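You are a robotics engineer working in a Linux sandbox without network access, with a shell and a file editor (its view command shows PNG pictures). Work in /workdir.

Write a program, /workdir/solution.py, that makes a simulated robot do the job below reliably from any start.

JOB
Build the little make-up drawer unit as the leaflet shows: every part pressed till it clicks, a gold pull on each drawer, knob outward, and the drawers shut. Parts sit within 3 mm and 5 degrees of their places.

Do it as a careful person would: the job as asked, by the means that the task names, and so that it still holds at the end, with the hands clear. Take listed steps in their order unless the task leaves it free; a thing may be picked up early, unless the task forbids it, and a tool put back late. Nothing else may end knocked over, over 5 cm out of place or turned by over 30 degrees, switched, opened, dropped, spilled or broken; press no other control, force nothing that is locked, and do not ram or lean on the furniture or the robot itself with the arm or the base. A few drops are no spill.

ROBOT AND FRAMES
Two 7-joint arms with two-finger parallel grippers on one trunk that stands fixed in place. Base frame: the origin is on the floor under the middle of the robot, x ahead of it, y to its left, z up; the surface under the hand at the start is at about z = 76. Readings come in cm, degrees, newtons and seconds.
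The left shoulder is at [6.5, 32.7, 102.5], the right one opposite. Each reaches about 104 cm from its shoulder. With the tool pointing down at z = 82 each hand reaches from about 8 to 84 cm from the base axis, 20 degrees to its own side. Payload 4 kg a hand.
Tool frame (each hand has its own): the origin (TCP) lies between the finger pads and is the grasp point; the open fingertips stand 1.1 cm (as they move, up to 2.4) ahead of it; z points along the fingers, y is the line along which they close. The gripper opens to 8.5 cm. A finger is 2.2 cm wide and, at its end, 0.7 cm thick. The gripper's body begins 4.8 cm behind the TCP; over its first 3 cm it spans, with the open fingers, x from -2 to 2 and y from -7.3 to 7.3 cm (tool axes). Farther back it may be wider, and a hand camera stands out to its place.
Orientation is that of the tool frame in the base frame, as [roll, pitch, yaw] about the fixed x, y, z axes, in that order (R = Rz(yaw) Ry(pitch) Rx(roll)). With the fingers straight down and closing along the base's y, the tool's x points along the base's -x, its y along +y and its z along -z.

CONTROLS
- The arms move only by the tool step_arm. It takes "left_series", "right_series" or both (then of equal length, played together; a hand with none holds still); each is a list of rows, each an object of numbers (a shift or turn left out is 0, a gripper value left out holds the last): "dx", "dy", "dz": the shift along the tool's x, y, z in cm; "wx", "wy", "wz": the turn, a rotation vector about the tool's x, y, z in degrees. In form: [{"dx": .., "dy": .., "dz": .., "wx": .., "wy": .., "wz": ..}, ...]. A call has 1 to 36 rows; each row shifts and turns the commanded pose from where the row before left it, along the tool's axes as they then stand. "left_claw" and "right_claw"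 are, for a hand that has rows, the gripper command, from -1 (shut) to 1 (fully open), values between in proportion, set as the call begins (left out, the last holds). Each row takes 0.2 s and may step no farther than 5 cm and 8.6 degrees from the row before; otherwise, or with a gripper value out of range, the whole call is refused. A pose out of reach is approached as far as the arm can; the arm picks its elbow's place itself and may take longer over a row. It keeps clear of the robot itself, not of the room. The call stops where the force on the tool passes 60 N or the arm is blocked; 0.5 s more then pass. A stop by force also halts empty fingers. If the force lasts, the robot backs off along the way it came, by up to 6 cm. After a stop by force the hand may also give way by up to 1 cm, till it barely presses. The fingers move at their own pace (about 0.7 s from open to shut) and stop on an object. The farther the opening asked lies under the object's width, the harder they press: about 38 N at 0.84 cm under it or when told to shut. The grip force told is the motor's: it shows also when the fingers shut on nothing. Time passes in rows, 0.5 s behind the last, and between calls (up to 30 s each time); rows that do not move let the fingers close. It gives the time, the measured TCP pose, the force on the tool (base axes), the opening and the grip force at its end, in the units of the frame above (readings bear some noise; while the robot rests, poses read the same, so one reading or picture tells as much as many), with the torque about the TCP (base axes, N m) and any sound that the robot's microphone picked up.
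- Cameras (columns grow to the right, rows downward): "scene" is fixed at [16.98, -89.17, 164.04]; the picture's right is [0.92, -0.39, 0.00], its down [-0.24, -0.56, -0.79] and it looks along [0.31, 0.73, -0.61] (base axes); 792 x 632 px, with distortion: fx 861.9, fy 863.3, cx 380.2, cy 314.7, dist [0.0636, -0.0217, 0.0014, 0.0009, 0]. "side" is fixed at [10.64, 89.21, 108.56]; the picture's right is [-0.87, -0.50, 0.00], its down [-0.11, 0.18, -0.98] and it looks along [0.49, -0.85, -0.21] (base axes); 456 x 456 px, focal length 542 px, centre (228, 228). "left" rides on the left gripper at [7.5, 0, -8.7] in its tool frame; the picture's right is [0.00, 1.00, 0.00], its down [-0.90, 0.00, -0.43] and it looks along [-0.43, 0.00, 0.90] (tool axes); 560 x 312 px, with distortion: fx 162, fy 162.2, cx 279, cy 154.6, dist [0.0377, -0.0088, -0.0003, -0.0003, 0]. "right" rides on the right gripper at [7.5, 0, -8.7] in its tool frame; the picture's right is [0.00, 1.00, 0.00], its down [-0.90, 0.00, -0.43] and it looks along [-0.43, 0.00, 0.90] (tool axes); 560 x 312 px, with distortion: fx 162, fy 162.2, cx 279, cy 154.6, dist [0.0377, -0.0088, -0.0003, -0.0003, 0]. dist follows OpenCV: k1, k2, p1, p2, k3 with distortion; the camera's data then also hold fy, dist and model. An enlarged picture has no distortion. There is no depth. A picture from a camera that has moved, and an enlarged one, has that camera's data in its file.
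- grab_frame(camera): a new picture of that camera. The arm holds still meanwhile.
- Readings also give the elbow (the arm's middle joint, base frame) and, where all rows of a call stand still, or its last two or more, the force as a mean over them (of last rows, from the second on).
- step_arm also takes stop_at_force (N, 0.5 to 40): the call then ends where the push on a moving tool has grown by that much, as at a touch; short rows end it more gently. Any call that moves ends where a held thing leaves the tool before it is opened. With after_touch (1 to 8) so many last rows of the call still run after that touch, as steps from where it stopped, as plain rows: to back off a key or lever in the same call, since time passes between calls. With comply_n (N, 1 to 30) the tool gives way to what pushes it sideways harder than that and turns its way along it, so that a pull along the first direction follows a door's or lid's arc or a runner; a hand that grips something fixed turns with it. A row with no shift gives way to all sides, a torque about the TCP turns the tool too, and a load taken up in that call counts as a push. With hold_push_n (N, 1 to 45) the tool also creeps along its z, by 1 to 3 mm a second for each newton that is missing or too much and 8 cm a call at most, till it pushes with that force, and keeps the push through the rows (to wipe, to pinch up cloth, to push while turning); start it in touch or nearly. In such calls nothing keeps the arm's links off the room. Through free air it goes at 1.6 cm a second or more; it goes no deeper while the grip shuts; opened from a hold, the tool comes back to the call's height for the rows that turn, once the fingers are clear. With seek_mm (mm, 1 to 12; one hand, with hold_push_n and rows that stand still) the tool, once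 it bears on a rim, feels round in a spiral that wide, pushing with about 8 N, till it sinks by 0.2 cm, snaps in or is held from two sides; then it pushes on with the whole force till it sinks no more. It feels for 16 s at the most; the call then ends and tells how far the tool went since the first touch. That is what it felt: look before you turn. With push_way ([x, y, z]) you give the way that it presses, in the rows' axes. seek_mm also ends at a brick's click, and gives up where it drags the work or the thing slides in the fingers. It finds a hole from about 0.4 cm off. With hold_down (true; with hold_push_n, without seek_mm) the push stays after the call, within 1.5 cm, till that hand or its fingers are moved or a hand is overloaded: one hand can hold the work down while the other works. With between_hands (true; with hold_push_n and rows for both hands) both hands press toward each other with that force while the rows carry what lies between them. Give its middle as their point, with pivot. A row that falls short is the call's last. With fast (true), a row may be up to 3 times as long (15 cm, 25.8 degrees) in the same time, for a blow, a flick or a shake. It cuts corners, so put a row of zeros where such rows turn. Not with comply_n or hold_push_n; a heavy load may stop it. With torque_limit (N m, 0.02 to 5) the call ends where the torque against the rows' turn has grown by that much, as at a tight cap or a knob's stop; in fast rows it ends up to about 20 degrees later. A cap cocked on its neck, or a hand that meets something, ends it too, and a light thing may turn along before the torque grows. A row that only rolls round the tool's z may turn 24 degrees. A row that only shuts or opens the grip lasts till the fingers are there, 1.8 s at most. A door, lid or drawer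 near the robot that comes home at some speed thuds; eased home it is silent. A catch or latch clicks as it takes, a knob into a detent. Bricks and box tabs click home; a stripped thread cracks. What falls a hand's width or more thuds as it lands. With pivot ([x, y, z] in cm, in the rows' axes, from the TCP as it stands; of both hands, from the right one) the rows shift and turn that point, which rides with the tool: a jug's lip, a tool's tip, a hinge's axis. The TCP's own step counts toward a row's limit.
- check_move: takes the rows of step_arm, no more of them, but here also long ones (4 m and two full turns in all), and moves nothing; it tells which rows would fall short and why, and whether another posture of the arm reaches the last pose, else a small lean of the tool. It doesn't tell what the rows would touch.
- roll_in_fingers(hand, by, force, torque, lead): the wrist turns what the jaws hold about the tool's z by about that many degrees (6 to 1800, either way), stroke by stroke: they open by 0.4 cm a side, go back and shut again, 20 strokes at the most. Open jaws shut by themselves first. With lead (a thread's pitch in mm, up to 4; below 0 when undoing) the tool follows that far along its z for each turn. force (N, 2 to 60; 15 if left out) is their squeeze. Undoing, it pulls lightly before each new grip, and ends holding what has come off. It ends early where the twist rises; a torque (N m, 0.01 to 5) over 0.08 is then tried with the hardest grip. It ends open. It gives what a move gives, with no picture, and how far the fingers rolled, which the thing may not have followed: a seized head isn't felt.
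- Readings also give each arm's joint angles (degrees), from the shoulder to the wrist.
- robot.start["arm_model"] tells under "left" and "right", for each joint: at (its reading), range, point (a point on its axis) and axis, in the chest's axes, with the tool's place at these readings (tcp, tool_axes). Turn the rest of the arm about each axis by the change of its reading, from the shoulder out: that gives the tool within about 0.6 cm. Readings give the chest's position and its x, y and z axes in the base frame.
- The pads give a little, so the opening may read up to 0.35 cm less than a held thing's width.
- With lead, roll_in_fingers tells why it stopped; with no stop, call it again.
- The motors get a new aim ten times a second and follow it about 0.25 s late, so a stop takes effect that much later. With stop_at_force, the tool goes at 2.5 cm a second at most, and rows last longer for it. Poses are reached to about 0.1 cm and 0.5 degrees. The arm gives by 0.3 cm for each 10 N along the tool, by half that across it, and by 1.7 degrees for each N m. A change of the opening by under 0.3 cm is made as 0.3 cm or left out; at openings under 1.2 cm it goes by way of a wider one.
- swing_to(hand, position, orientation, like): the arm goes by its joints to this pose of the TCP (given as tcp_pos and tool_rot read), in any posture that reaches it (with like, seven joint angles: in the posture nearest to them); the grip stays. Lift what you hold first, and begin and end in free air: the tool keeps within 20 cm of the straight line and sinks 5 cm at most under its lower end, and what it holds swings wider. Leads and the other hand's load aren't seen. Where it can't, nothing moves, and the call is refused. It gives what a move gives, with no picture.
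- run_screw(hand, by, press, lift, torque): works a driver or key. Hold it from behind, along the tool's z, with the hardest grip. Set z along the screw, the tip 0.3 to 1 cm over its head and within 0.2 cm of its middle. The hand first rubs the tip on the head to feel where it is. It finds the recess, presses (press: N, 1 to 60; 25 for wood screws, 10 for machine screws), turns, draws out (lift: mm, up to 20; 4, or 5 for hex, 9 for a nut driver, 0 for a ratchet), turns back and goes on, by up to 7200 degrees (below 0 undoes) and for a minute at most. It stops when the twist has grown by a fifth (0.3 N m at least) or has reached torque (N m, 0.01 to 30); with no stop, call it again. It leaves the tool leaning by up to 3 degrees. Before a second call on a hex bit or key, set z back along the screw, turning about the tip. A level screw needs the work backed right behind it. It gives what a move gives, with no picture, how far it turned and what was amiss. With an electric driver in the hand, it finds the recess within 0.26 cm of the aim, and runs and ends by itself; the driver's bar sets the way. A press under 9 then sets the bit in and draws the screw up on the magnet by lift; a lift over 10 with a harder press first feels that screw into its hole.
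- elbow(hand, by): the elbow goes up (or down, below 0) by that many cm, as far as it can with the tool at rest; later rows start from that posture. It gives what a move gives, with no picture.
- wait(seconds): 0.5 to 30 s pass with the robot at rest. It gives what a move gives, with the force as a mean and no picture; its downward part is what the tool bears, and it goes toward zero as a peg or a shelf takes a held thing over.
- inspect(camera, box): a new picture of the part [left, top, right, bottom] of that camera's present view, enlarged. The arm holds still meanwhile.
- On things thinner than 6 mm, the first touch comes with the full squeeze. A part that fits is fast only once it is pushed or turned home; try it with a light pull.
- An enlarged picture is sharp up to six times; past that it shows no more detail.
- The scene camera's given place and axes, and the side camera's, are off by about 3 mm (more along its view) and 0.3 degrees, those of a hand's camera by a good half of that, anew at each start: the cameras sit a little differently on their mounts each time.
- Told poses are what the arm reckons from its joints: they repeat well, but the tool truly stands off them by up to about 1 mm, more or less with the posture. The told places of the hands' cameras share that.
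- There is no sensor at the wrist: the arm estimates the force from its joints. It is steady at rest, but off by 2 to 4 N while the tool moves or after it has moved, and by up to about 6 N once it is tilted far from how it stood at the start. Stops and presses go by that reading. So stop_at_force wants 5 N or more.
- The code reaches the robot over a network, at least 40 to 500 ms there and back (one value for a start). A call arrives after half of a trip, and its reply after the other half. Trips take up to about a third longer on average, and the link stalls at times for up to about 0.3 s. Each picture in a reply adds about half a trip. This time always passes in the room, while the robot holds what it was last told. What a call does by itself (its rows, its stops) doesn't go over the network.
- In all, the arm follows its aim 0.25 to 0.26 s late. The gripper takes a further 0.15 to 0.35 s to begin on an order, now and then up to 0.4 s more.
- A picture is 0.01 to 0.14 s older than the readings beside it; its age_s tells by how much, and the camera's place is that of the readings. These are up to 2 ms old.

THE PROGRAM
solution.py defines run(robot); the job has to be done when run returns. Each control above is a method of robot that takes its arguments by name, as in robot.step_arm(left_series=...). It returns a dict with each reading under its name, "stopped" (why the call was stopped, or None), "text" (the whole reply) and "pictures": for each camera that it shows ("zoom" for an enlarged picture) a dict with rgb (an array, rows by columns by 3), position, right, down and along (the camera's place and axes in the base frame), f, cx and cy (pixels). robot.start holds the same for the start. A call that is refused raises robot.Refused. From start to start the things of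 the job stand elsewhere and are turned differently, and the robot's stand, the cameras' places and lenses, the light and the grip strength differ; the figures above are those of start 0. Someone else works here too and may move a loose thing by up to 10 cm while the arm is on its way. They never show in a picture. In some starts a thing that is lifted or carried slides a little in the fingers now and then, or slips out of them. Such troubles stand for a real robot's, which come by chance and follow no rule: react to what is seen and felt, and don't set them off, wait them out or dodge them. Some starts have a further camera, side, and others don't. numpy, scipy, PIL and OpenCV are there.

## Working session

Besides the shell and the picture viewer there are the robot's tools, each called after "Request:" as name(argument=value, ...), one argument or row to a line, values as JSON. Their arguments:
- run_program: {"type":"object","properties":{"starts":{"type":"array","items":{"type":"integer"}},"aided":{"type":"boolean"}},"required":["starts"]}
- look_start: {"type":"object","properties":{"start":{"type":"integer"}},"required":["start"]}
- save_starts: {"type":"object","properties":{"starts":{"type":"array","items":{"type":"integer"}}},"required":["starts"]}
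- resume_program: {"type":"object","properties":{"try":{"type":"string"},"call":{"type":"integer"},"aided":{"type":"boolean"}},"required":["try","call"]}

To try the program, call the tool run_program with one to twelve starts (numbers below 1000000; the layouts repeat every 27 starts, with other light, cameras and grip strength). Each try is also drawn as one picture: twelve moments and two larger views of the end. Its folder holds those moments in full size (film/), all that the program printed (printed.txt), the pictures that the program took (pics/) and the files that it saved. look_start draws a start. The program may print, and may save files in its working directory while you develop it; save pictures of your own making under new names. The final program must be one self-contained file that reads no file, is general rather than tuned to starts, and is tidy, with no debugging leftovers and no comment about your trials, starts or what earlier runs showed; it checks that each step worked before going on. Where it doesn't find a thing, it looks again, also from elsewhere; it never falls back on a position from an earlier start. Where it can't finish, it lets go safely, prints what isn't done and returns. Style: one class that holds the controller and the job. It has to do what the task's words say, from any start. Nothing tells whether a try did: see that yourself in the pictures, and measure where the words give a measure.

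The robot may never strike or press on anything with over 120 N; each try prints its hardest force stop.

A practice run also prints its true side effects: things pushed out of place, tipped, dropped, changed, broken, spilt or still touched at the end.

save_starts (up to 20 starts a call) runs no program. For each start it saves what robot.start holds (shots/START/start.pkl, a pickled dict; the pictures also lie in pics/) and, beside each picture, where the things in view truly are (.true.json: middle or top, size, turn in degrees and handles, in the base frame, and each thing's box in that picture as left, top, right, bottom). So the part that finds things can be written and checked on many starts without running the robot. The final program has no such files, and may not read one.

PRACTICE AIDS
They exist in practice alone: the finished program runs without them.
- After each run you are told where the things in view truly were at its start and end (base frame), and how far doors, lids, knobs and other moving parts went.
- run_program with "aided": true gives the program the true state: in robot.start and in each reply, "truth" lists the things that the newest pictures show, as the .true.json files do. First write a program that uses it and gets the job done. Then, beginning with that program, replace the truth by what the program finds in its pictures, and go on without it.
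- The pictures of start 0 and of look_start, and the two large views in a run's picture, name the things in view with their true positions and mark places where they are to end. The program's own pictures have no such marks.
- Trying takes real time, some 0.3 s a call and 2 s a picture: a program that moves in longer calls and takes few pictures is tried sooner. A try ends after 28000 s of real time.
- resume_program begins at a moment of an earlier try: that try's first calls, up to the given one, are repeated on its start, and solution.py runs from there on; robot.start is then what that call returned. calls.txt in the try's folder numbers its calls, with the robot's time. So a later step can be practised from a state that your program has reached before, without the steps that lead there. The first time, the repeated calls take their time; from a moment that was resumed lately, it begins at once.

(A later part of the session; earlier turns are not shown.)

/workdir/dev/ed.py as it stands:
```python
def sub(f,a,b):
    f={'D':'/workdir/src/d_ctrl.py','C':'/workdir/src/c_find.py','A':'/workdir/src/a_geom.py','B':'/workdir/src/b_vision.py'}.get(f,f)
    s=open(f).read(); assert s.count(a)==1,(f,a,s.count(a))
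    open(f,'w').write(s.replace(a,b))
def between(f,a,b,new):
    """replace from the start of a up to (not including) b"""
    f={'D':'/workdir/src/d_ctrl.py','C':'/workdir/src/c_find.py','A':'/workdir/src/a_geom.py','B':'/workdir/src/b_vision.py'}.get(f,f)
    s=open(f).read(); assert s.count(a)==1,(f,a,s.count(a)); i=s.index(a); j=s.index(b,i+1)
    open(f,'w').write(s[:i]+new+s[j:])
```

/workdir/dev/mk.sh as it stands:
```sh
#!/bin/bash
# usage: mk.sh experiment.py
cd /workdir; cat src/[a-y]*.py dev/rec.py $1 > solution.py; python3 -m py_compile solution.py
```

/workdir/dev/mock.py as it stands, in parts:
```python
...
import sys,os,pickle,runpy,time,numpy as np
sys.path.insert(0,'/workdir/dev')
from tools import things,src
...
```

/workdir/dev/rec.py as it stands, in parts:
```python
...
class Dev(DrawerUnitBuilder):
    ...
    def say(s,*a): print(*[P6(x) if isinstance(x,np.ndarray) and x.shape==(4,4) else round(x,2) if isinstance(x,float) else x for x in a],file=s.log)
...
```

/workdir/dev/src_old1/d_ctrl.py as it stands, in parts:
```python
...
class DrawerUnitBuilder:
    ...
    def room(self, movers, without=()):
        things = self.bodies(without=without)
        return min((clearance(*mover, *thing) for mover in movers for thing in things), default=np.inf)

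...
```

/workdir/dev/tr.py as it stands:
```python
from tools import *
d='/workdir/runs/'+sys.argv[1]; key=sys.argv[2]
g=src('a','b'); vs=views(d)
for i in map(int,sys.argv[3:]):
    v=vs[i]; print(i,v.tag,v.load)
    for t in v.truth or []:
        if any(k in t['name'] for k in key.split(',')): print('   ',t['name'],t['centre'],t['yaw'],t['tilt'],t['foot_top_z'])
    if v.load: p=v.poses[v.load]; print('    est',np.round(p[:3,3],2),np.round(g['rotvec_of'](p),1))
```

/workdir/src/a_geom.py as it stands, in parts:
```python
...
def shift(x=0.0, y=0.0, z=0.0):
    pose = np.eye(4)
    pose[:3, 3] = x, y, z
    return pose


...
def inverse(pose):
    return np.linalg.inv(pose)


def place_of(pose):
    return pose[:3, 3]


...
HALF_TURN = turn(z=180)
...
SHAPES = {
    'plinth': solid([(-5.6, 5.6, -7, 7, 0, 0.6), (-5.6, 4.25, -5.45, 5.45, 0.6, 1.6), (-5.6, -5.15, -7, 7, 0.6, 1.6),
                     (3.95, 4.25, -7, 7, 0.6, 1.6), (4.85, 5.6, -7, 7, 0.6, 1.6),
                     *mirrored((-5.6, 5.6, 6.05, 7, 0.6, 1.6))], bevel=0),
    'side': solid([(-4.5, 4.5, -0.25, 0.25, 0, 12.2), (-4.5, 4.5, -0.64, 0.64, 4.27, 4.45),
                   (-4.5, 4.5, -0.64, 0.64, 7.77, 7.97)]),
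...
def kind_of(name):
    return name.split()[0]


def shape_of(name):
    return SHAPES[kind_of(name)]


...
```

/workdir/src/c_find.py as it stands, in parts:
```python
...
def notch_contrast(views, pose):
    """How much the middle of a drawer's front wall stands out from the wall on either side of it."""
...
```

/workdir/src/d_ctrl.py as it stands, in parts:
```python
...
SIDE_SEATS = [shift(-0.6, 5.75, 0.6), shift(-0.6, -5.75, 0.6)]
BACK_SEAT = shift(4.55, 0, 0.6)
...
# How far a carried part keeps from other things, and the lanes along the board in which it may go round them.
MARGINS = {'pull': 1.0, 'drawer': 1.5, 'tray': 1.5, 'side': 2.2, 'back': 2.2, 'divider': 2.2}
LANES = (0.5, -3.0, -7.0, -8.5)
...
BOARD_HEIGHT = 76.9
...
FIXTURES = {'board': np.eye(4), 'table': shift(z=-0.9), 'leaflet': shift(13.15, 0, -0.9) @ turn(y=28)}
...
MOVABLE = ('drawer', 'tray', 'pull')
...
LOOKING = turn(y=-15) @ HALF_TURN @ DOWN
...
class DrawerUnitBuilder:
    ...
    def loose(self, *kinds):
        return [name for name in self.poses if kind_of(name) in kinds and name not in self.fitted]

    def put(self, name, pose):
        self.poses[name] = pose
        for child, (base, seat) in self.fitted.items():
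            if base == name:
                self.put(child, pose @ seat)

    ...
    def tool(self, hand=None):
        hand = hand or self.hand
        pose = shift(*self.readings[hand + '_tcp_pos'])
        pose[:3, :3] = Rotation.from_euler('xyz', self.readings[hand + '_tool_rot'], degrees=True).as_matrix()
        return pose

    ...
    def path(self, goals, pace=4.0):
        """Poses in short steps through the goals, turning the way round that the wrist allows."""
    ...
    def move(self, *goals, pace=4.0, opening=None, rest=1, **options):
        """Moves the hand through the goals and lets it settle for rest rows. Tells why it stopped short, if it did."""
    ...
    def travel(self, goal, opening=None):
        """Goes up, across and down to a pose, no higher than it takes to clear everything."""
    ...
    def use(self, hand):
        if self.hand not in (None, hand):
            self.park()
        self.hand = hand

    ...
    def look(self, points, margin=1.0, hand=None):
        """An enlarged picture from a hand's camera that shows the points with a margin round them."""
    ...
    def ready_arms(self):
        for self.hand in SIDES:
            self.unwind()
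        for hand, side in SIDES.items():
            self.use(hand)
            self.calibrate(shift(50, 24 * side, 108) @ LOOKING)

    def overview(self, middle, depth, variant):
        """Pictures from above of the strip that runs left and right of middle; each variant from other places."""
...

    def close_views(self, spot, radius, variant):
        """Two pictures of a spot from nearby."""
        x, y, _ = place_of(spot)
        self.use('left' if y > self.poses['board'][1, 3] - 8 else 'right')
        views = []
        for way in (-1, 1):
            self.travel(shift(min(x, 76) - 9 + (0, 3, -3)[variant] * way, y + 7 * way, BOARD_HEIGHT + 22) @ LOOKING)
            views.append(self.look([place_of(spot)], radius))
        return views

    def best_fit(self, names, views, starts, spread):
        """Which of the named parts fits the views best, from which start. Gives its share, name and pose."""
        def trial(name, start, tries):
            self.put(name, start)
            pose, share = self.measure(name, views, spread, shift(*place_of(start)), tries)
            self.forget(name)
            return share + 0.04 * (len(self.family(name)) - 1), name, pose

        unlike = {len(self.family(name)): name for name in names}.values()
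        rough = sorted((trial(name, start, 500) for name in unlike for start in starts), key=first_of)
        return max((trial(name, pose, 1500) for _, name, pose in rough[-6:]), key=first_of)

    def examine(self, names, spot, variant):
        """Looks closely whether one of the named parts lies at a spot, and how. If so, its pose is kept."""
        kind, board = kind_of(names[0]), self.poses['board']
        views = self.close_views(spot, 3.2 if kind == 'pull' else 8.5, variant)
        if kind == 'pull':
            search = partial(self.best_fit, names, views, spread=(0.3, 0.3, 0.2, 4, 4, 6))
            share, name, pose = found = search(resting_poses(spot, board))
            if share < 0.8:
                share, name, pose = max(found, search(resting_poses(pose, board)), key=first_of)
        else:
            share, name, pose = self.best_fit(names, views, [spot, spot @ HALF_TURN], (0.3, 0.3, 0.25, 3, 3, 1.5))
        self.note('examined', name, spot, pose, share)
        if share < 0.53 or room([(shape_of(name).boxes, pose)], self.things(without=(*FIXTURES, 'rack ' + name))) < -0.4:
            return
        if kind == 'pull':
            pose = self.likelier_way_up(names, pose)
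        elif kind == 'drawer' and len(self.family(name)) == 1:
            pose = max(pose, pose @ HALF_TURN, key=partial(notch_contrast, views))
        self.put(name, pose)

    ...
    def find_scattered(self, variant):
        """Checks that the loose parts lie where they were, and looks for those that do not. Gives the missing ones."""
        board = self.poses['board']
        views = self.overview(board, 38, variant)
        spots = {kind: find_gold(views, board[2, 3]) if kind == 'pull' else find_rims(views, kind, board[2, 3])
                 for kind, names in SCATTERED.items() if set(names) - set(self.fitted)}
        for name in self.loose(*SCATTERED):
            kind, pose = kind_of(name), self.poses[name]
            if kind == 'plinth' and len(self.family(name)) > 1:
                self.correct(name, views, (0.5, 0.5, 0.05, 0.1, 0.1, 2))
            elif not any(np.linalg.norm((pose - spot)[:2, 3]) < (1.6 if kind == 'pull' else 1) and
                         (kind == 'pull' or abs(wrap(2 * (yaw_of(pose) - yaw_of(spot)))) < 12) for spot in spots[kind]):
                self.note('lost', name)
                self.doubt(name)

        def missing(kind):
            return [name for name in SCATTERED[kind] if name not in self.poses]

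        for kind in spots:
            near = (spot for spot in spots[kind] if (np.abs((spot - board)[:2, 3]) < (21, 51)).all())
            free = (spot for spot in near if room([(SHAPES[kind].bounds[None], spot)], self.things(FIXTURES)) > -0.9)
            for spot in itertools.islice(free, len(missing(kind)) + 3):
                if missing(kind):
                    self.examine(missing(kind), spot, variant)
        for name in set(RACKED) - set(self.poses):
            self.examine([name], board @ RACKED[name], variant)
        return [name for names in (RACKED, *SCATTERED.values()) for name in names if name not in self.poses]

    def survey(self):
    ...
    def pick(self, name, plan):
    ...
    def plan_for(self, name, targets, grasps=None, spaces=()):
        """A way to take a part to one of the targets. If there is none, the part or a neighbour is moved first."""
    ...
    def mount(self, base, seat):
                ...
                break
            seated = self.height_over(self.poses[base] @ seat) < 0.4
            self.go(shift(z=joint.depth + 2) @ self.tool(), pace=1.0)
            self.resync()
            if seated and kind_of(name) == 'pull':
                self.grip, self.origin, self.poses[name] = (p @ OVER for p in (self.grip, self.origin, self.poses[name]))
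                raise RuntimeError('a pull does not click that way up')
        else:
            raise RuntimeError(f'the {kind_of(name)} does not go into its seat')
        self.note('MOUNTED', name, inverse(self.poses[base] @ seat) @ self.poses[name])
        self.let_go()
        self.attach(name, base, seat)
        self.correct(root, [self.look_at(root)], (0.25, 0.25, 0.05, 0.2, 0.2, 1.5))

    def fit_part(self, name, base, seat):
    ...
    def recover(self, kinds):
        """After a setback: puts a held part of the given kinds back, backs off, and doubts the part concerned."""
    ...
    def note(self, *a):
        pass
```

```bash
cd /workdir && f() { sed -n "$2p" runs/017_start$1/log.txt | grep -vE '^  #[0-9]+ [lr] t=' | cut -c1-170; echo; }; f 4 305,375; f 7 675,730; cd dev; python3 tr.py 017_start7 plinth,tray 183 184 185 186 187; python3 tr.py 017_start4 pink,gold 79 80 83 84 85 86 87 88 89
```

```text
  #221 view 79 l bottom drawer
  #223 view 80 l bottom drawer
  #226 view 81 r bottom drawer
  #228 view 82 r bottom drawer
measure plinth 4 [ 0.02  0.   -0.05 -0.07 -0.07 -0.12] 0.5888439
  #231 view 83 l bottom drawer
  #233 view 84 l bottom drawer
examined drawer 2 [61.   37.   76.86  0.    0.   33.  ] [61.01 37.12 76.72 -0.05  0.88 34.61] 0.60353214
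PLAN drawer 3 left 0.0 0.9 [   4.55   -0.      3.38 -127.28  127.28    0.  ]
  #235 view 85 l bottom drawer
measure drawer 3 1 [-0.11  0.02 -0.11 -0.09 -0.48 -0.02] 0.9726027
  #240 view 86 l bottom drawer
measure drawer 3 1 [ 0.07 -0.07 -0.09 -0.04  0.19  0.12] 0.86195666
PLAN drawer 2 right 1.66 0.9 [  -7.31   -0.      3.9  -171.67    0.    -54.13]
  #246 view 87 r bottom drawer
measure drawer 2 1 [ 0.   -0.    0.    0.   -0.   -0.04] 0.0034402504
SETBACK the drawer is not where it was
  #250 view 88 r bottom drawer
  #252 view 89 r bottom drawer
  #255 view 90 l bottom drawer
  #257 view 91 l bottom drawer
measure plinth 4 [ 0.01  0.01  0.01 -0.06 -0.06  0.09] 0.5895733
  #259 view 92 l bottom drawer
  #261 view 93 l bottom drawer
examined drawer 2 [50.   -2.   76.86  0.    0.    3.  ] [49.91 -1.92 76.75  0.33  1.06  1.34] 0.7143558
PLAN drawer 2 left 1.68 0.9 [  -7.31   -0.      3.9  -171.67    0.    -54.13]
  #263 view 94 l bottom drawer
measure drawer 2 1 [ 0.1  -0.02  0.01 -0.07 -0.84  0.13] 0.7817123
  #269 view 95 l bottom drawer
  #270 view 96 l bottom drawer
measure plinth 2 [ 0.01  0.08  0.12  0.18  0.2  -0.31] 0.67851347
  #271 view 97 r bottom drawer
measure plinth 1 [ 0.06 -0.06 -0.08 -0.24 -0.19  0.09] 0.69053787
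  #272 view 98 r bottom drawer
measure drawer 2 2 [-0.03 -0.05  0.04 -0.29 -0.21  0.32] 0.8110073

gaps drawer 1 [(np.float32(0.7509188), np.float64(0.029588974158457404)), (np.float32(0.7165679), np.float64(0.02040058474386086))]
  #464 view 181 l top tray
  #466 view 182 l top tray
  #469 view 183 r top tray
  #471 view 184 r top tray
measure plinth 4 [ 0.02  0.03 -0.04 -0.05 -0.16 -0.13] 0.6953791
PLAN tray right 0.93 0.9 [ -0.36   6.8    4.14   0.   165.     0.  ]
  #473 view 185 r top tray
measure tray 1 [ 0.07 -0.06 -0.06 -0.19 -0.15  0.09] 0.6356805
  #479 view 186 r top tray
  #480 view 187 r top tray
measure plinth 2 [ 0.38 -0.46  0.02 -0.24 -0.1   3.75] 0.6606358
  #481 view 188 l top tray
measure plinth 1 [ 0.19 -0.11  0.05 -0.17  0.05 -0.01] 0.70448333
  #482 view 189 l top tray
measure tray 2 [ 0.22  0.03  1.04 -1.14 -0.74  0.45] 0.33442894
SETBACK the tray is not where it was
  #485 view 190 r top tray
measure tray 1 [ 0.24  0.05 -0.16 -0.08  0.39  0.51] 0.33958077
  #490 view 191 r top tray
  #492 view 192 r top tray
  #495 view 193 l top tray
  #497 view 194 l top tray
measure plinth 4 [ 0.14  0.05 -0.01  0.05 -0.08  0.09] 0.6658259
  #500 view 195 r top tray
  #502 view 196 r top tray
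examined tray [ 52.2  -19.2   76.78   0.     0.    87.  ] [ 52.38 -19.1   76.84  -0.13  -0.34  90.  ] 0.7349727
PLAN tray right 0.23 0.9 [   0.     -6.8     3.94 -180.      0.      0.  ]
  #504 view 197 r top tray
measure tray 1 [-0.02  0.04 -0.06 -0.11  0.06  0.06] 0.70579803

183 top tray None
    cream top tray [54.4, -21.1, 79.5] 167.0 0 [76.9, 82.1]
    cream plinth [62.6, -2.0, 77.7] -89.0 0 [76.9, 78.5]
184 top tray None
    cream top tray [54.4, -21.1, 79.5] 167.0 0 [76.9, 82.1]
185 top tray None
    cream top tray [54.4, -21.1, 79.5] 167.0 0 [76.9, 82.1]
    cream plinth [62.6, -2.0, 77.7] -89.0 0 [76.9, 78.5]
186 top tray tray
    cream top tray [62.7, -13.5, 93.8] -88.0 6 [90.4, 97.1]
    cream plinth [63.1, -2.4, 77.7] -85.0 0 [76.9, 78.5]
    est [ 62.45 -13.6   92.75] [0.2 0.2 1.4]
187 top tray tray
    cream top tray [62.7, -13.5, 93.8] -88.0 6 [90.4, 97.1]
    cream plinth [63.1, -2.4, 77.7] -85.0 0 [76.9, 78.5]
    est [ 62.45 -13.6   92.75] [0.2 0.2 1.4]
79 bottom drawer None
    pink drawer [50.0, -2.2, 78.4] -89.0 0 [76.9, 79.9]
    pink drawer [62.9, 15.5, 78.4] -90.0 0 [76.9, 79.9]
    pink drawer [61.1, 37.0, 78.4] -55.0 0 [76.9, 79.9]
    gold drawer pull [45.6, 34.5, 77.7] 28.0 0 [76.9, 78.5]
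    gold drawer pull [47.5, 26.9, 77.7] -14.0 0 [76.9, 78.5]
    gold drawer pull [44.8, -2.3, 79.1] -89.0 0 [78.3, 79.9]
80 bottom drawer None
    pink drawer [50.0, -2.2, 78.4] -89.0 0 [76.9, 79.9]
    pink drawer [62.9, 15.5, 78.4] -90.0 0 [76.9, 79.9]
    pink drawer [61.1, 37.0, 78.4] -55.0 0 [76.9, 79.9]
    gold drawer pull [45.6, 34.5, 77.7] 28.0 0 [76.9, 78.5]
    gold drawer pull [47.5, 26.9, 77.7] -14.0 0 [76.9, 78.5]
    gold drawer pull [44.8, -2.3, 79.1] -89.0 0 [78.3, 79.9]
83 bottom drawer None
    pink drawer [50.0, -2.2, 78.4] -89.0 0 [76.9, 79.9]
    pink drawer [62.9, 15.5, 78.4] -90.0 0 [76.9, 79.9]
    pink drawer [61.1, 37.0, 78.4] -55.0 0 [76.9, 79.9]
    gold drawer pull [45.6, 34.5, 77.7] 28.0 0 [76.9, 78.5]
    gold drawer pull [47.5, 26.9, 77.7] -14.0 0 [76.9, 78.5]
    gold drawer pull [44.8, -2.3, 79.1] -89.0 0 [78.3, 79.9]
84 bottom drawer None
    pink drawer [50.0, -2.2, 78.4] -89.0 0 [76.9, 79.9]
    pink drawer [62.9, 15.5, 78.4] -90.0 0 [76.9, 79.9]
    pink drawer [61.1, 37.0, 78.4] -55.0 0 [76.9, 79.9]
    gold drawer pull [45.6, 34.5, 77.7] 28.0 0 [76.9, 78.5]
    gold drawer pull [47.5, 26.9, 77.7] -14.0 0 [76.9, 78.5]
    gold drawer pull [44.8, -2.3, 79.1] -89.0 0 [78.3, 79.9]
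85 bottom drawer None
    pink drawer [50.0, -2.2, 78.4] -89.0 0 [76.9, 79.9]
    pink drawer [62.9, 15.5, 78.4] -90.0 0 [76.9, 79.9]
    pink drawer [61.1, 37.0, 78.4] -55.0 0 [76.9, 79.9]
    gold drawer pull [45.6, 34.5, 77.7] 28.0 0 [76.9, 78.5]
    gold drawer pull [47.5, 26.9, 77.7] -14.0 0 [76.9, 78.5]
    gold drawer pull [44.8, -2.3, 79.1] -89.0 0 [78.3, 79.9]
86 bottom drawer drawer 3
    pink drawer [50.0, -2.2, 78.4] -89.0 0 [76.9, 79.9]
    pink drawer [62.9, 15.5, 78.4] -90.0 0 [76.9, 79.9]
    pink drawer [50.8, 17.6, 80.9] 0.0 0 [79.4, 82.5]
    gold drawer pull [45.6, 34.5, 77.7] 28.0 0 [76.9, 78.5]
    gold drawer pull [47.5, 26.9, 77.7] -14.0 0 [76.9, 78.5]
    gold drawer pull [44.8, -2.3, 79.1] -89.0 0 [78.3, 79.9]
    est [50.63 17.62 79.1 ] [ 0.1 -0.  90. ]
87 bottom drawer None
    pink drawer [50.0, -2.2, 78.4] -89.0 0 [76.9, 79.9]
    pink drawer [62.9, 15.5, 78.4] -90.0 0 [76.9, 79.9]
    pink drawer [50.8, 17.5, 78.4] 0.0 0 [76.9, 79.9]
    gold drawer pull [45.6, 34.5, 77.7] 28.0 0 [76.9, 78.5]
    gold drawer pull [47.5, 26.9, 77.7] -14.0 0 [76.9, 78.5]
    gold drawer pull [44.8, -2.3, 79.1] -89.0 0 [78.3, 79.9]
88 bottom drawer None
    pink drawer [50.0, -2.2, 78.4] -89.0 0 [76.9, 79.9]
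    pink drawer [62.9, 15.5, 78.4] -90.0 0 [76.9, 79.9]
    pink drawer [50.8, 17.5, 78.4] 0.0 0 [76.9, 79.9]
    gold drawer pull [45.6, 34.5, 77.7] 28.0 0 [76.9, 78.5]
    gold drawer pull [47.5, 26.9, 77.7] -14.0 0 [76.9, 78.5]
    gold drawer pull [44.8, -2.3, 79.1] -89.0 0 [78.3, 79.9]
89 bottom drawer None
    pink drawer [50.0, -2.2, 78.4] -89.0 0 [76.9, 79.9]
    pink drawer [62.9, 15.5, 78.4] -90.0 0 [76.9, 79.9]
    pink drawer [50.8, 17.5, 78.4] 0.0 0 [76.9, 79.9]
    gold drawer pull [45.6, 34.5, 77.7] 28.0 0 [76.9, 78.5]
    gold drawer pull [47.5, 26.9, 77.7] -14.0 0 [76.9, 78.5]
    gold drawer pull [44.8, -2.3, 79.1] -89.0 0 [78.3, 79.9]
```

```bash
cd /workdir/dev && cat > /tmp/p6.py <<'E'
import sys; sys.path.insert(0,'/workdir/dev')
from ed import *
sub('D',"'drawer': 1.5, 'tray': 1.5,","'drawer': 1.5, 'tray': 3.0,")
between('D',"    def close_views(self","    def best_fit(self",'''    def close_views(self, spot, radius, variant):
        """Two pictures of a spot from nearby."""
        x, y, _ = place_of(spot)
        self.use('left' if y > self.poses['board'][1, 3] - 8 else 'right')
        views = []
        for ahead, aside in np.outer((-1, 1), ((3, 6), (-3, 6), (5, 2))[variant]):
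            self.travel(shift(np.clip(x, 45, 75) - 9 + ahead, y + aside, BOARD_HEIGHT + 22) @ LOOKING)
            views.append(self.look([place_of(spot)], radius))
        return views

    def is_vacant(self, name, pose):
        """Whether the known parts leave room for a part at pose. Only a pull may lie inside another part."""
        is_pull = kind_of(name) == 'pull'
        things = [(shape_of(n).boxes if is_pull else shape_of(n).bounds[None], p) for n, p in self.poses.items()
                  if n not in (*FIXTURES, 'rack ' + name) and (is_pull or kind_of(n) != 'pull')]
        return room([(shape_of(name).bounds[None], pose)], things) > -0.9

''')
sub('D',"""        if share < 0.53 or room([(shape_of(name).boxes, pose)], self.things(without=(*FIXTURES, 'rack ' + name))) < -0.4:
            return
""","""        if share < 0.53 or not self.is_vacant(name, pose):
            return
""")
sub('D',"""            pose = max(pose, pose @ HALF_TURN, key=partial(notch_contrast, views))
""","""            front, back = (notch_contrast(views, p) for p in (pose, pose @ HALF_TURN))
            self.note('notch', front, back)
            if abs(front - back) < (0.8, 0.5, 0)[variant]:
                return
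            pose = pose if front > back else pose @ HALF_TURN
""")
sub('D',"""            free = (spot for spot in near if room([(SHAPES[kind].bounds[None], spot)], self.things(FIXTURES)) > -0.9)
""","""            free = (spot for spot in near if self.is_vacant(kind, spot))
""")
sub('D',"""        else:
            raise RuntimeError(f'the {kind_of(name)} does not go into its seat')""","""        else:
            self.subject = root
            raise RuntimeError(f'the {kind_of(name)} does not go into its seat')""")
E
python3 /tmp/p6.py; grep -n "def recover" -A18 ../src/d_ctrl.py
```

```text
825:    def recover(self, kinds):
826-        """After a setback: puts a held part of the given kinds back, backs off, and doubts the part concerned."""
827-        self.aims[self.hand] = self.tool()
828-        name = self.load
829-        if not name:
830-            self.let_go()
831-        elif kind_of(name) in kinds:
832-            inside = room(self.bodies(name, self.poses[name]), self.things(without=self.family(name))) < 0.5
833-            if kind_of(name) == 'drawer' and inside:
834-                self.go(shift((self.poses['plinth'] @ APRON - self.poses[name])[0, 3]) @ self.tool(), pace=1.0)
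835-            if kind_of(name) not in MOVABLE or not self.put_aside(name, [(APRON_SPACE, self.poses['plinth'])]):
836-                self.set_down(self.origin)
837-            self.doubt(name)
838-        if self.subject != self.load and self.subject in self.loose(*MARGINS):
839-            self.doubt(self.subject)
840-
841-    def carry_out(self, step, look_first):
842-        """Tries a step till it has worked. Tells what kept it from working, if it never did."""
843-        for attempt in range(6):
```

```bash
cd /workdir && cat > dev/drop.py <<'E'

class Dropper(Dev):
    drops={}
    def go(s,*goals,**o):
        k=s.load and kind_of(s.load); key=s.load if s.load in s.drops else k
        if key in s.drops and o.get('pace')==2.0 and len(goals)>2:
            poses=s.path(goals,2.0); n=max(3,min(len(poses)-2,int(s.drops.pop(key)*len(poses))))
            s.move(*poses[1:n],pace=2.01,rest=0); s.say('DROP',s.load,s.poses[s.load])
            name=s.load; s.load=None
            s.move(*poses[n:n+4],pace=2.01,opening=s.width+1.0,rest=1)
            s.put(name,s.tool()@s.grip); s.subject=name
            raise RuntimeError('induced slip')
        return super().go(*goals,**o)
Dev=Dropper
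E
cat > dev/e7.py <<'E'
def main(b):
    rng=np.random.default_rng(int(abs(b.readings['right_tcp_pos'][0]*1000+b.readings['left_tcp_pos'][1]*100+b.robot.start['pictures']['left']['f']*1e3)))
    b.tag='cal'; b.ready_arms(); b.tag='survey'; b.survey()
    jobs=[[('side 1',SIDE_SEATS[0])],[('side 1',SIDE_SEATS[0]),('side 2',SIDE_SEATS[1])],[('side 1',SIDE_SEATS[0]),('side 2',SIDE_SEATS[1]),('back',BACK_SEAT)]][rng.choice([0,0,1,1,2])]
    b.drops={jobs[-1][0]:rng.uniform(.1,.9),'divider':rng.uniform(.15,.8),'drawer':rng.uniform(.2,.8)}
    def attempt(f):
        try: f()
        except RuntimeError as e: b.say('SETBACK',str(e)); b.recover(MOVABLE)
    for n,seat in jobs: attempt(lambda: b.fit_part(n,'plinth',seat))
    def carry_to(n,target,lift):
        b.pick(n,b.plan_for(n,[target])); b.travel(shift(z=lift)@target@inverse(b.grip))
    attempt(lambda: carry_to('divider',b.poses['plinth']@shift(-3,0,14),4))
    d=max(b.loose('drawer'),key=lambda n:b.poses[n][1,3])
    attempt(lambda: carry_to(d,b.poses['plinth']@shift(-13,0,3),rng.uniform(0,6)))
    b.tag='fallen'; b.overview(b.poses['board'],38,0)
E
cat dev/drop.py dev/e7.py > /tmp/e.py; bash dev/mk.sh /tmp/e.py
```

```text
(no output)
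```

Request:
run_program(
  starts=[27,28,29,30,31,32,33,34,35,36],
  aided=true,
)

```text
start 27: the program ran to its end; ended at 209 s after 102 calls; force stops 0; side effects: none; picture: runs/018_start27/film.png
truly, at the start (base frame, cm): pink drawer middle [55.1, 25.5, 78.4], turned -90.0 degrees; pink drawer middle [67.9, 25.5, 78.4], turned -90.0 degrees; pink drawer middle [64.8, 41.0, 78.4], turned 30.0 degrees; ribbed side panel middle [67.7, -22.4, 83.0], turned -90.0 degrees; ribbed side panel middle [67.7, -27.9, 83.0], turned -90.0 degrees; plain back panel middle [69.3, -11.5, 83.0], turned -90.0 degrees; cream top tray middle [56.1, -11.5, 79.5], turned -90.0 degrees; divider middle [55.3, -25.5, 78.6], turned -90.0 degrees; gold drawer pull middle [50.3, 40.0, 77.7], turned 37.0 degrees; gold drawer pull middle [58.6, 14.6, 77.7], turned -105.0 degrees; gold drawer pull middle [54.5, 39.0, 77.7], turned 76.0 degrees; drawer kit board middle [61.5, 8.0, 77.2], turned -90.0 degrees; cream plinth middle [67.6, 8.0, 77.7], turned -90.0 degrees
truly, at the end (base frame, cm): pink drawer middle [55.1, 25.5, 78.4], turned -90.0 degrees; pink drawer middle [67.9, 25.5, 78.4], turned -90.0 degrees; pink drawer middle [64.4, 38.0, 78.4], turned 30.0 degrees; ribbed side panel middle [56.0, -16.9, 80.0], turned 90.0 degrees; ribbed side panel middle [67.7, -27.9, 83.0], turned -90.0 degrees; plain back panel middle [69.3, -11.5, 83.0], turned -90.0 degrees; cream top tray middle [56.1, -11.5, 79.5], turned -90.0 degrees; divider middle [54.0, -7.2, 79.7], turned -38.0 degrees; gold drawer pull middle [50.3, 40.0, 77.7], turned 37.0 degrees; gold drawer pull middle [58.6, 14.6, 77.7], turned -105.0 degrees; gold drawer pull middle [54.5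, 39.0, 77.7], turned 76.0 degrees; drawer kit board middle [61.5, 8.0, 77.2], turned -90.0 degrees

start 28: the program ran to its end; ended at 236 s after 108 calls; force stops 0; side effects: none; picture: runs/018_start28/film.png
truly, at the start (base frame, cm): pink drawer middle [53.0, 8.9, 78.4], turned -3.0 degrees; pink drawer middle [67.9, 20.5, 78.4], turned -90.0 degrees; pink drawer middle [69.2, 39.3, 78.4], turned -89.0 degrees; ribbed side panel middle [67.7, -27.4, 83.0], turned -90.0 degrees; ribbed side panel middle [67.7, -32.9, 83.0], turned -90.0 degrees; plain back panel middle [69.3, -16.5, 83.0], turned -90.0 degrees; cream top tray middle [57.1, -15.7, 79.5], turned 74.0 degrees; divider middle [55.3, -30.5, 78.6], turned -90.0 degrees; gold drawer pull middle [58.2, 37.9, 77.7], turned 61.0 degrees; gold drawer pull middle [51.8, 34.5, 77.7], turned -136.0 degrees; gold drawer pull middle [48.2, 19.8, 77.4], turned -127.0 degrees; drawer kit board middle [61.5, 3.0, 77.2], turned -90.0 degrees
truly, at the end (base frame, cm): pink drawer middle [53.0, 8.9, 78.4], turned -3.0 degrees; pink drawer middle [67.9, 20.5, 78.4], turned -90.0 degrees; pink drawer middle [66.4, 32.6, 78.4], turned -89.0 degrees; ribbed side panel middle [61.6, -19.5, 80.7], turned 165.0 degrees; ribbed side panel middle [67.7, -32.9, 83.0], turned -90.0 degrees; plain back panel middle [69.8, -16.5, 83.0], turned -90.0 degrees; cream top tray middle [57.1, -15.6, 79.5], turned 74.0 degrees; divider middle [61.5, -6.0, 77.0], turned -13.0 degrees; gold drawer pull middle [58.2, 37.9, 77.7], turned 61.0 degrees; gold drawer pull middle [51.8, 34.5, 77.7], turned -136.0 degrees; gold drawer pull middle [48.2, 19.8, 77.4], turned -127.0 degrees; drawer kit board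 middle [61.5, 3.0, 77.2], turned -90.0 degrees

start 29: the program ran to its end; ended at 285 s after 139 calls; force stops 0; side effects: none; picture: runs/018_start29/film.png
truly, at the start (base frame, cm): pink drawer middle [60.1, 10.5, 78.4], turned -90.0 degrees; pink drawer middle [72.9, 10.5, 78.4], turned -90.0 degrees; pink drawer middle [69.4, 28.0, 78.4], turned -118.0 degrees; ribbed side panel middle [72.7, -37.4, 83.0], turned -90.0 degrees; ribbed side panel middle [72.7, -42.9, 83.0], turned -90.0 degrees; plain back panel middle [74.3, -26.5, 83.0], turned -90.0 degrees; cream top tray middle [61.1, -26.5, 79.5], turned -90.0 degrees; divider middle [60.3, -40.5, 78.6], turned -90.0 degrees; gold drawer pull middle [55.2, 31.1, 77.7], turned 12.0 degrees; gold drawer pull middle [63.8, -2.2, 77.7], turned 68.0 degrees; gold drawer pull middle [57.3, -1.7, 77.7], turned 136.0 degrees; drawer kit board middle [66.5, -7.0, 77.2], turned -90.0 degrees; cream plinth middle [72.6, -7.0, 77.7], turned -90.0 degrees
truly, at the end (base frame, cm): pink drawer middle [60.1, 10.5, 78.4], turned -90.0 degrees; pink drawer middle [72.9, 10.5, 78.4], turned -90.0 degrees; pink drawer middle [59.3, -0.1, 80.5], turned -97.0 degrees; ribbed side panel middle [63.0, -34.1, 81.4], turned -135.0 degrees; ribbed side panel middle [71.9, -12.6, 83.6], turned -90.0 degrees; plain back panel middle [74.4, -20.0, 83.8], turned -89.0 degrees; cream top tray middle [61.1, -26.5, 79.5], turned -90.0 degrees; divider middle [60.3, -40.5, 78.6], turned -90.0 degrees; gold drawer pull middle [55.2, 31.1, 77.7], turned 12.0 degrees; gold drawer pull middle [63.8, -2.2, 77.7], turned 68.0 degrees; gold drawer pull middle [57.3, -1.7, 77.7], turned 139.0 degrees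; drawer kit board middle [66.5, -7.0, 77.2], turned -90.0 degrees

start 30: the program ran to its end; ended at 234 s after 107 calls; force stops 0; side effects: mini side0 on the floor; picture: runs/018_start30/film.png
truly, at the start (base frame, cm): pink drawer middle [59.4, 15.1, 78.4], turned 21.0 degrees; pink drawer middle [72.9, 10.5, 78.4], turned -90.0 degrees; pink drawer middle [73.4, 33.3, 78.4], turned -67.0 degrees; ribbed side panel middle [72.7, -37.4, 83.0], turned -90.0 degrees; ribbed side panel middle [72.7, -42.9, 83.0], turned -90.0 degrees; plain back panel middle [74.3, -26.5, 83.0], turned -90.0 degrees; cream top tray middle [62.8, -25.5, 79.5], turned 163.0 degrees; divider middle [60.3, -40.5, 78.6], turned -90.0 degrees; gold drawer pull middle [62.7, 30.7, 77.7], turned -113.0 degrees; gold drawer pull middle [64.5, 3.2, 77.7], turned 48.0 degrees; gold drawer pull middle [53.4, -2.1, 77.4], turned -131.0 degrees; drawer kit board middle [66.5, -7.0, 77.2], turned -90.0 degrees; cream plinth middle [72.6, -7.0, 77.7], turned -90.0 degrees
truly, at the end (base frame, cm): pink drawer middle [59.4, 15.1, 78.4], turned 21.0 degrees; pink drawer middle [72.9, 10.5, 78.4], turned -90.0 degrees; pink drawer middle [70.5, 24.5, 78.4], turned -72.0 degrees; ribbed side panel middle [51.1, -39.9, 0.6], turned -125.0 degrees; ribbed side panel middle [72.7, -42.9, 83.0], turned -90.0 degrees; plain back panel middle [74.5, -26.5, 83.0], turned -90.0 degrees; cream top tray middle [62.8, -25.5, 79.5], turned 163.0 degrees; divider middle [63.4, -27.0, 78.4], turned -12.0 degrees; gold drawer pull middle [62.7, 30.7, 77.7], turned -113.0 degrees; gold drawer pull middle [64.5, 3.2, 77.7], turned 48.0 degrees; gold drawer pull middle [53.4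, -2.1, 77.4], turned -131.0 degrees; drawer kit board middle [66.5, -7.0, 77.2], turned -90.0 degrees

start 31: the program ran to its end; ended at 251 s after 114 calls; force stops 0; side effects: none; picture: runs/018_start31/film.png
truly, at the start (base frame, cm): pink drawer middle [48.9, 5.8, 78.4], turned -20.0 degrees; pink drawer middle [62.9, 15.5, 78.4], turned -90.0 degrees; pink drawer middle [61.1, 37.0, 78.4], turned -55.0 degrees; ribbed side panel middle [62.7, -32.4, 83.0], turned -90.0 degrees; ribbed side panel middle [62.7, -37.9, 83.0], turned -90.0 degrees; plain back panel middle [64.3, -21.5, 83.0], turned -90.0 degrees; cream top tray middle [48.6, -19.5, 79.5], turned -73.0 degrees; divider middle [50.3, -35.5, 78.6], turned -90.0 degrees; gold drawer pull middle [45.6, 34.5, 77.7], turned 28.0 degrees; gold drawer pull middle [47.5, 26.9, 77.7], turned -14.0 degrees; gold drawer pull middle [64.3, 25.4, 77.7], turned -88.0 degrees; drawer kit board middle [56.5, -2.0, 77.2], turned -90.0 degrees; cream plinth middle [62.6, -2.0, 77.7], turned -90.0 degrees; drawer kit leaflet middle [79.3, -2.0, 89.3], turned -90.0 degrees
truly, at the end (base frame, cm): pink drawer middle [48.9, 5.8, 78.4], turned -20.0 degrees; pink drawer middle [62.9, 15.5, 78.4], turned -90.0 degrees; pink drawer middle [58.0, 26.4, 79.9], turned -63.0 degrees; ribbed side panel middle [62.7, -32.3, 83.0], turned -90.0 degrees; ribbed side panel middle [57.8, -14.6, 80.2], turned -163.0 degrees; plain back panel middle [64.7, -21.5, 83.0], turned -90.0 degrees; cream top tray middle [48.5, -19.6, 79.5], turned -73.0 degrees; divider middle [59.4, -17.9, 80.8], turned 6.0 degrees; gold drawer pull middle [45.6, 34.5, 77.7], turned 28.0 degrees; gold drawer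 pull middle [47.5, 26.9, 77.7], turned -14.0 degrees; gold drawer pull middle [64.3, 25.4, 77.7], turned -88.0 degrees; drawer kit board middle [56.5, -2.0, 77.2], turned -90.0 degrees

start 32: the program ran to its end; ended at 220 s after 107 calls; force stops 0; side effects: none; picture: runs/018_start32/film.png
truly, at the start (base frame, cm): pink drawer middle [56.6, 6.3, 78.4], turned 83.0 degrees; pink drawer middle [70.4, 13.9, 78.4], turned 11.0 degrees; pink drawer middle [69.8, 36.2, 78.4], turned 114.0 degrees; ribbed side panel middle [72.7, -32.4, 83.0], turned -90.0 degrees; ribbed side panel middle [72.7, -37.9, 83.0], turned -90.0 degrees; plain back panel middle [74.3, -21.5, 83.0], turned -90.0 degrees; cream top tray middle [60.9, -18.0, 79.5], turned 81.0 degrees; divider middle [60.3, -35.5, 78.6], turned -90.0 degrees; gold drawer pull middle [55.0, 30.1, 77.7], turned 104.0 degrees; gold drawer pull middle [61.2, 15.7, 77.7], turned -15.0 degrees; gold drawer pull middle [52.7, 37.1, 77.2], turned 103.0 degrees; drawer kit board middle [66.5, -2.0, 77.2], turned -90.0 degrees; cream plinth middle [72.6, -2.0, 77.7], turned -90.0 degrees
truly, at the end (base frame, cm): pink drawer middle [56.5, 6.4, 78.4], turned 82.0 degrees; pink drawer middle [70.4, 13.9, 78.4], turned 11.0 degrees; pink drawer middle [68.9, 32.0, 78.4], turned 137.0 degrees; ribbed side panel middle [55.9, 3.9, 80.5], turned 90.0 degrees; ribbed side panel middle [72.7, -37.9, 83.0], turned -90.0 degrees; plain back panel middle [74.3, -21.5, 83.0], turned -90.0 degrees; cream top tray middle [60.9, -18.0, 79.5], turned 81.0 degrees; divider middle [61.8, -27.8, 77.0], turned -20.0 degrees; gold drawer pull middle [55.0, 30.1, 77.7], turned 104.0 degrees; gold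 drawer pull middle [61.2, 15.7, 77.7], turned -15.0 degrees; gold drawer pull middle [52.7, 37.1, 77.2], turned 103.0 degrees; drawer kit board middle [66.5, -2.0, 77.2], turned -90.0 degrees

start 33: the program ran to its end; ended at 269 s after 136 calls; force stops 0; side effects: mini side1 on the floor; picture: runs/018_start33/film.png
truly, at the start (base frame, cm): pink drawer middle [49.2, 24.1, 78.4], turned -2.0 degrees; pink drawer middle [62.9, 15.5, 78.4], turned -90.0 degrees; pink drawer middle [62.7, 37.1, 78.4], turned 13.0 degrees; ribbed side panel middle [62.7, -32.4, 83.0], turned -90.0 degrees; ribbed side panel middle [62.7, -37.9, 83.0], turned -90.0 degrees; plain back panel middle [64.3, -21.5, 83.0], turned -90.0 degrees; cream top tray middle [53.6, -21.6, 79.5], turned -109.0 degrees; divider middle [50.3, -35.5, 78.6], turned -90.0 degrees; gold drawer pull middle [52.2, 5.3, 77.7], turned -45.0 degrees; gold drawer pull middle [61.2, 27.5, 77.7], turned -77.0 degrees; gold drawer pull middle [52.3, 0.7, 77.7], turned 64.0 degrees; drawer kit board middle [56.5, -2.0, 77.2], turned -90.0 degrees; cream plinth middle [62.6, -2.0, 77.7], turned -90.0 degrees; drawer kit leaflet middle [79.3, -2.0, 89.3], turned -90.0 degrees
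truly, at the end (base frame, cm): pink drawer middle [49.2, 24.1, 78.4], turned -2.0 degrees; pink drawer middle [62.9, 15.5, 78.4], turned -90.0 degrees; pink drawer middle [48.0, 36.2, 78.4], turned 9.0 degrees; ribbed side panel middle [61.8, 3.8, 83.6], turned -89.0 degrees; ribbed side panel middle [50.7, 8.0, 0.6], turned 97.0 degrees; plain back panel middle [64.4, -21.5, 83.0], turned -90.0 degrees; cream top tray middle [53.6, -21.6, 79.5], turned -109.0 degrees; divider middle [48.0, -6.1, 77.0], turned 177.0 degrees; gold drawer pull middle [52.2, 5.4, 77.7], turned -45.0 degrees; gold drawer pull middle [61.2, 27.5, 77.7], turned -77.0 degrees; gold drawer pull middle [52.3, 0.7, 77.7], turned 64.0 degrees; drawer kit board middle [56.5, -2.0, 77.2], turned -90.0 degrees

start 34: the program ran to its end; ended at 232 s after 108 calls; force stops 0; side effects: none; picture: runs/018_start34/film.png
truly, at the start (base frame, cm): pink drawer middle [47.8, 14.0, 78.4], turned -5.0 degrees; pink drawer middle [62.9, 15.5, 78.4], turned -90.0 degrees; pink drawer middle [62.6, 34.8, 78.4], turned 63.0 degrees; ribbed side panel middle [62.7, -32.4, 83.0], turned -90.0 degrees; ribbed side panel middle [62.7, -37.9, 83.0], turned -90.0 degrees; plain back panel middle [64.3, -21.5, 83.0], turned -90.0 degrees; cream top tray middle [54.4, -21.1, 79.5], turned 167.0 degrees; divider middle [50.3, -35.5, 78.6], turned -90.0 degrees; gold drawer pull middle [44.6, 37.4, 77.7], turned 28.0 degrees; gold drawer pull middle [45.8, 29.6, 77.7], turned -28.0 degrees; gold drawer pull middle [49.6, 25.0, 77.7], turned 16.0 degrees; drawer kit board middle [56.5, -2.0, 77.2], turned -90.0 degrees; cream plinth middle [62.6, -2.0, 77.7], turned -90.0 degrees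; drawer kit leaflet middle [79.3, -2.0, 89.3], turned -90.0 degrees
truly, at the end (base frame, cm): pink drawer middle [47.8, 14.0, 78.4], turned -5.0 degrees; pink drawer middle [62.9, 15.5, 78.4], turned -90.0 degrees; pink drawer middle [56.4, 15.4, 81.4], turned -3.0 degrees; ribbed side panel middle [56.4, -6.7, 79.0], turned 180.0 degrees; ribbed side panel middle [62.7, -37.9, 83.0], turned -90.0 degrees; plain back panel middle [64.3, -21.5, 83.0], turned -90.0 degrees; cream top tray middle [54.4, -21.1, 79.5], turned 167.0 degrees; divider middle [54.3, -9.2, 79.0], turned -155.0 degrees; gold drawer pull middle [44.6, 37.4, 77.7], turned 28.0 degrees; gold drawer pull middle [45.8, 29.6, 77.7], turned -28.0 degrees; gold drawer pull middle [49.6, 25.0, 77.7], turned 16.0 degrees; drawer kit board middle [56.5, -2.0, 77.2], turned -90.0 degrees

start 35: the program ran to its end; ended at 308 s after 166 calls; force stops 0; side effects: none; picture: runs/018_start35/film.png
truly, at the start (base frame, cm): pink drawer middle [47.1, -0.3, 78.4], turned -108.0 degrees; pink drawer middle [61.0, 19.1, 78.4], turned -95.0 degrees; pink drawer middle [62.5, 33.3, 78.4], turned -56.0 degrees; ribbed side panel middle [62.7, -32.4, 83.0], turned -90.0 degrees; ribbed side panel middle [62.7, -37.9, 83.0], turned -90.0 degrees; plain back panel middle [64.3, -21.5, 83.0], turned -90.0 degrees; cream top tray middle [51.1, -21.5, 79.5], turned -90.0 degrees; divider middle [50.3, -35.5, 78.6], turned -90.0 degrees; gold drawer pull middle [46.8, 19.7, 77.7], turned -147.0 degrees; gold drawer pull middle [52.5, 30.2, 77.7], turned -177.0 degrees; gold drawer pull middle [46.4, 24.6, 77.7], turned 166.0 degrees; drawer kit board middle [56.5, -2.0, 77.2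], turned -90.0 degrees; cream plinth middle [62.6, -2.0, 77.7], turned -90.0 degrees; drawer kit leaflet middle [79.3, -2.0, 89.3], turned -90.0 degrees
truly, at the end (base frame, cm): pink drawer middle [47.1, -0.3, 78.4], turned -108.0 degrees; pink drawer middle [61.0, 19.1, 78.4], turned -95.0 degrees; pink drawer middle [49.3, 7.9, 80.4], turned -86.0 degrees; ribbed side panel middle [61.6, 4.0, 83.6], turned -89.0 degrees; ribbed side panel middle [61.7, -7.5, 83.6], turned -89.0 degrees; plain back panel middle [63.4, -16.1, 78.3], turned -81.0 degrees; cream top tray middle [51.1, -21.5, 79.5], turned -90.0 degrees; divider middle [47.8, -8.9, 77.0], turned 2.0 degrees; gold drawer pull middle [46.8, 19.7, 77.7], turned -147.0 degrees; gold drawer pull middle [52.5, 30.2, 77.7], turned -177.0 degrees; gold drawer pull middle [46.4, 24.6, 77.7], turned 166.0 degrees; drawer kit board middle [56.5, -2.0, 77.2], turned -90.0 degrees

start 36: the program ran to its end; ended at 257 s after 107 calls; force stops 0; side effects: none; picture: runs/018_start36/film.png
truly, at the start (base frame, cm): pink drawer middle [56.8, 17.6, 78.4], turned -96.0 degrees; pink drawer middle [72.9, 10.5, 78.4], turned -90.0 degrees; pink drawer middle [75.0, 26.6, 78.4], turned -123.0 degrees; ribbed side panel middle [72.7, -37.4, 83.0], turned -90.0 degrees; ribbed side panel middle [72.7, -42.9, 83.0], turned -90.0 degrees; plain back panel middle [74.3, -26.5, 83.0], turned -90.0 degrees; cream top tray middle [59.7, -27.8, 79.5], turned 18.0 degrees; divider middle [60.3, -40.5, 78.6], turned -90.0 degrees; gold drawer pull middle [59.6, 32.1, 77.7], turned 88.0 degrees; gold drawer pull middle [54.2, 27.0, 77.7], turned 153.0 degrees; gold drawer pull middle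 [55.4, -0.2, 77.7], turned -32.0 degrees; drawer kit board middle [66.5, -7.0, 77.2], turned -90.0 degrees; cream plinth middle [72.6, -7.0, 77.7], turned -90.0 degrees
truly, at the end (base frame, cm): pink drawer middle [56.8, 17.6, 78.4], turned -96.0 degrees; pink drawer middle [72.9, 10.5, 78.4], turned -90.0 degrees; pink drawer middle [70.2, 18.9, 80.4], turned -98.0 degrees; ribbed side panel middle [68.5, -16.8, 78.4], turned 63.0 degrees; ribbed side panel middle [72.7, -42.9, 83.0], turned -90.0 degrees; plain back panel middle [74.8, -26.5, 83.0], turned -90.0 degrees; cream top tray middle [59.5, -27.9, 79.5], turned 18.0 degrees; divider middle [66.6, -8.3, 78.5], turned 180.0 degrees; gold drawer pull middle [59.6, 32.1, 77.7], turned 88.0 degrees; gold drawer pull middle [54.2, 27.0, 77.7], turned 153.0 degrees; gold drawer pull middle [55.4, -0.2, 77.7], turned -32.0 degrees; drawer kit board middle [66.5, -7.0, 77.2], turned -90.0 degrees
```

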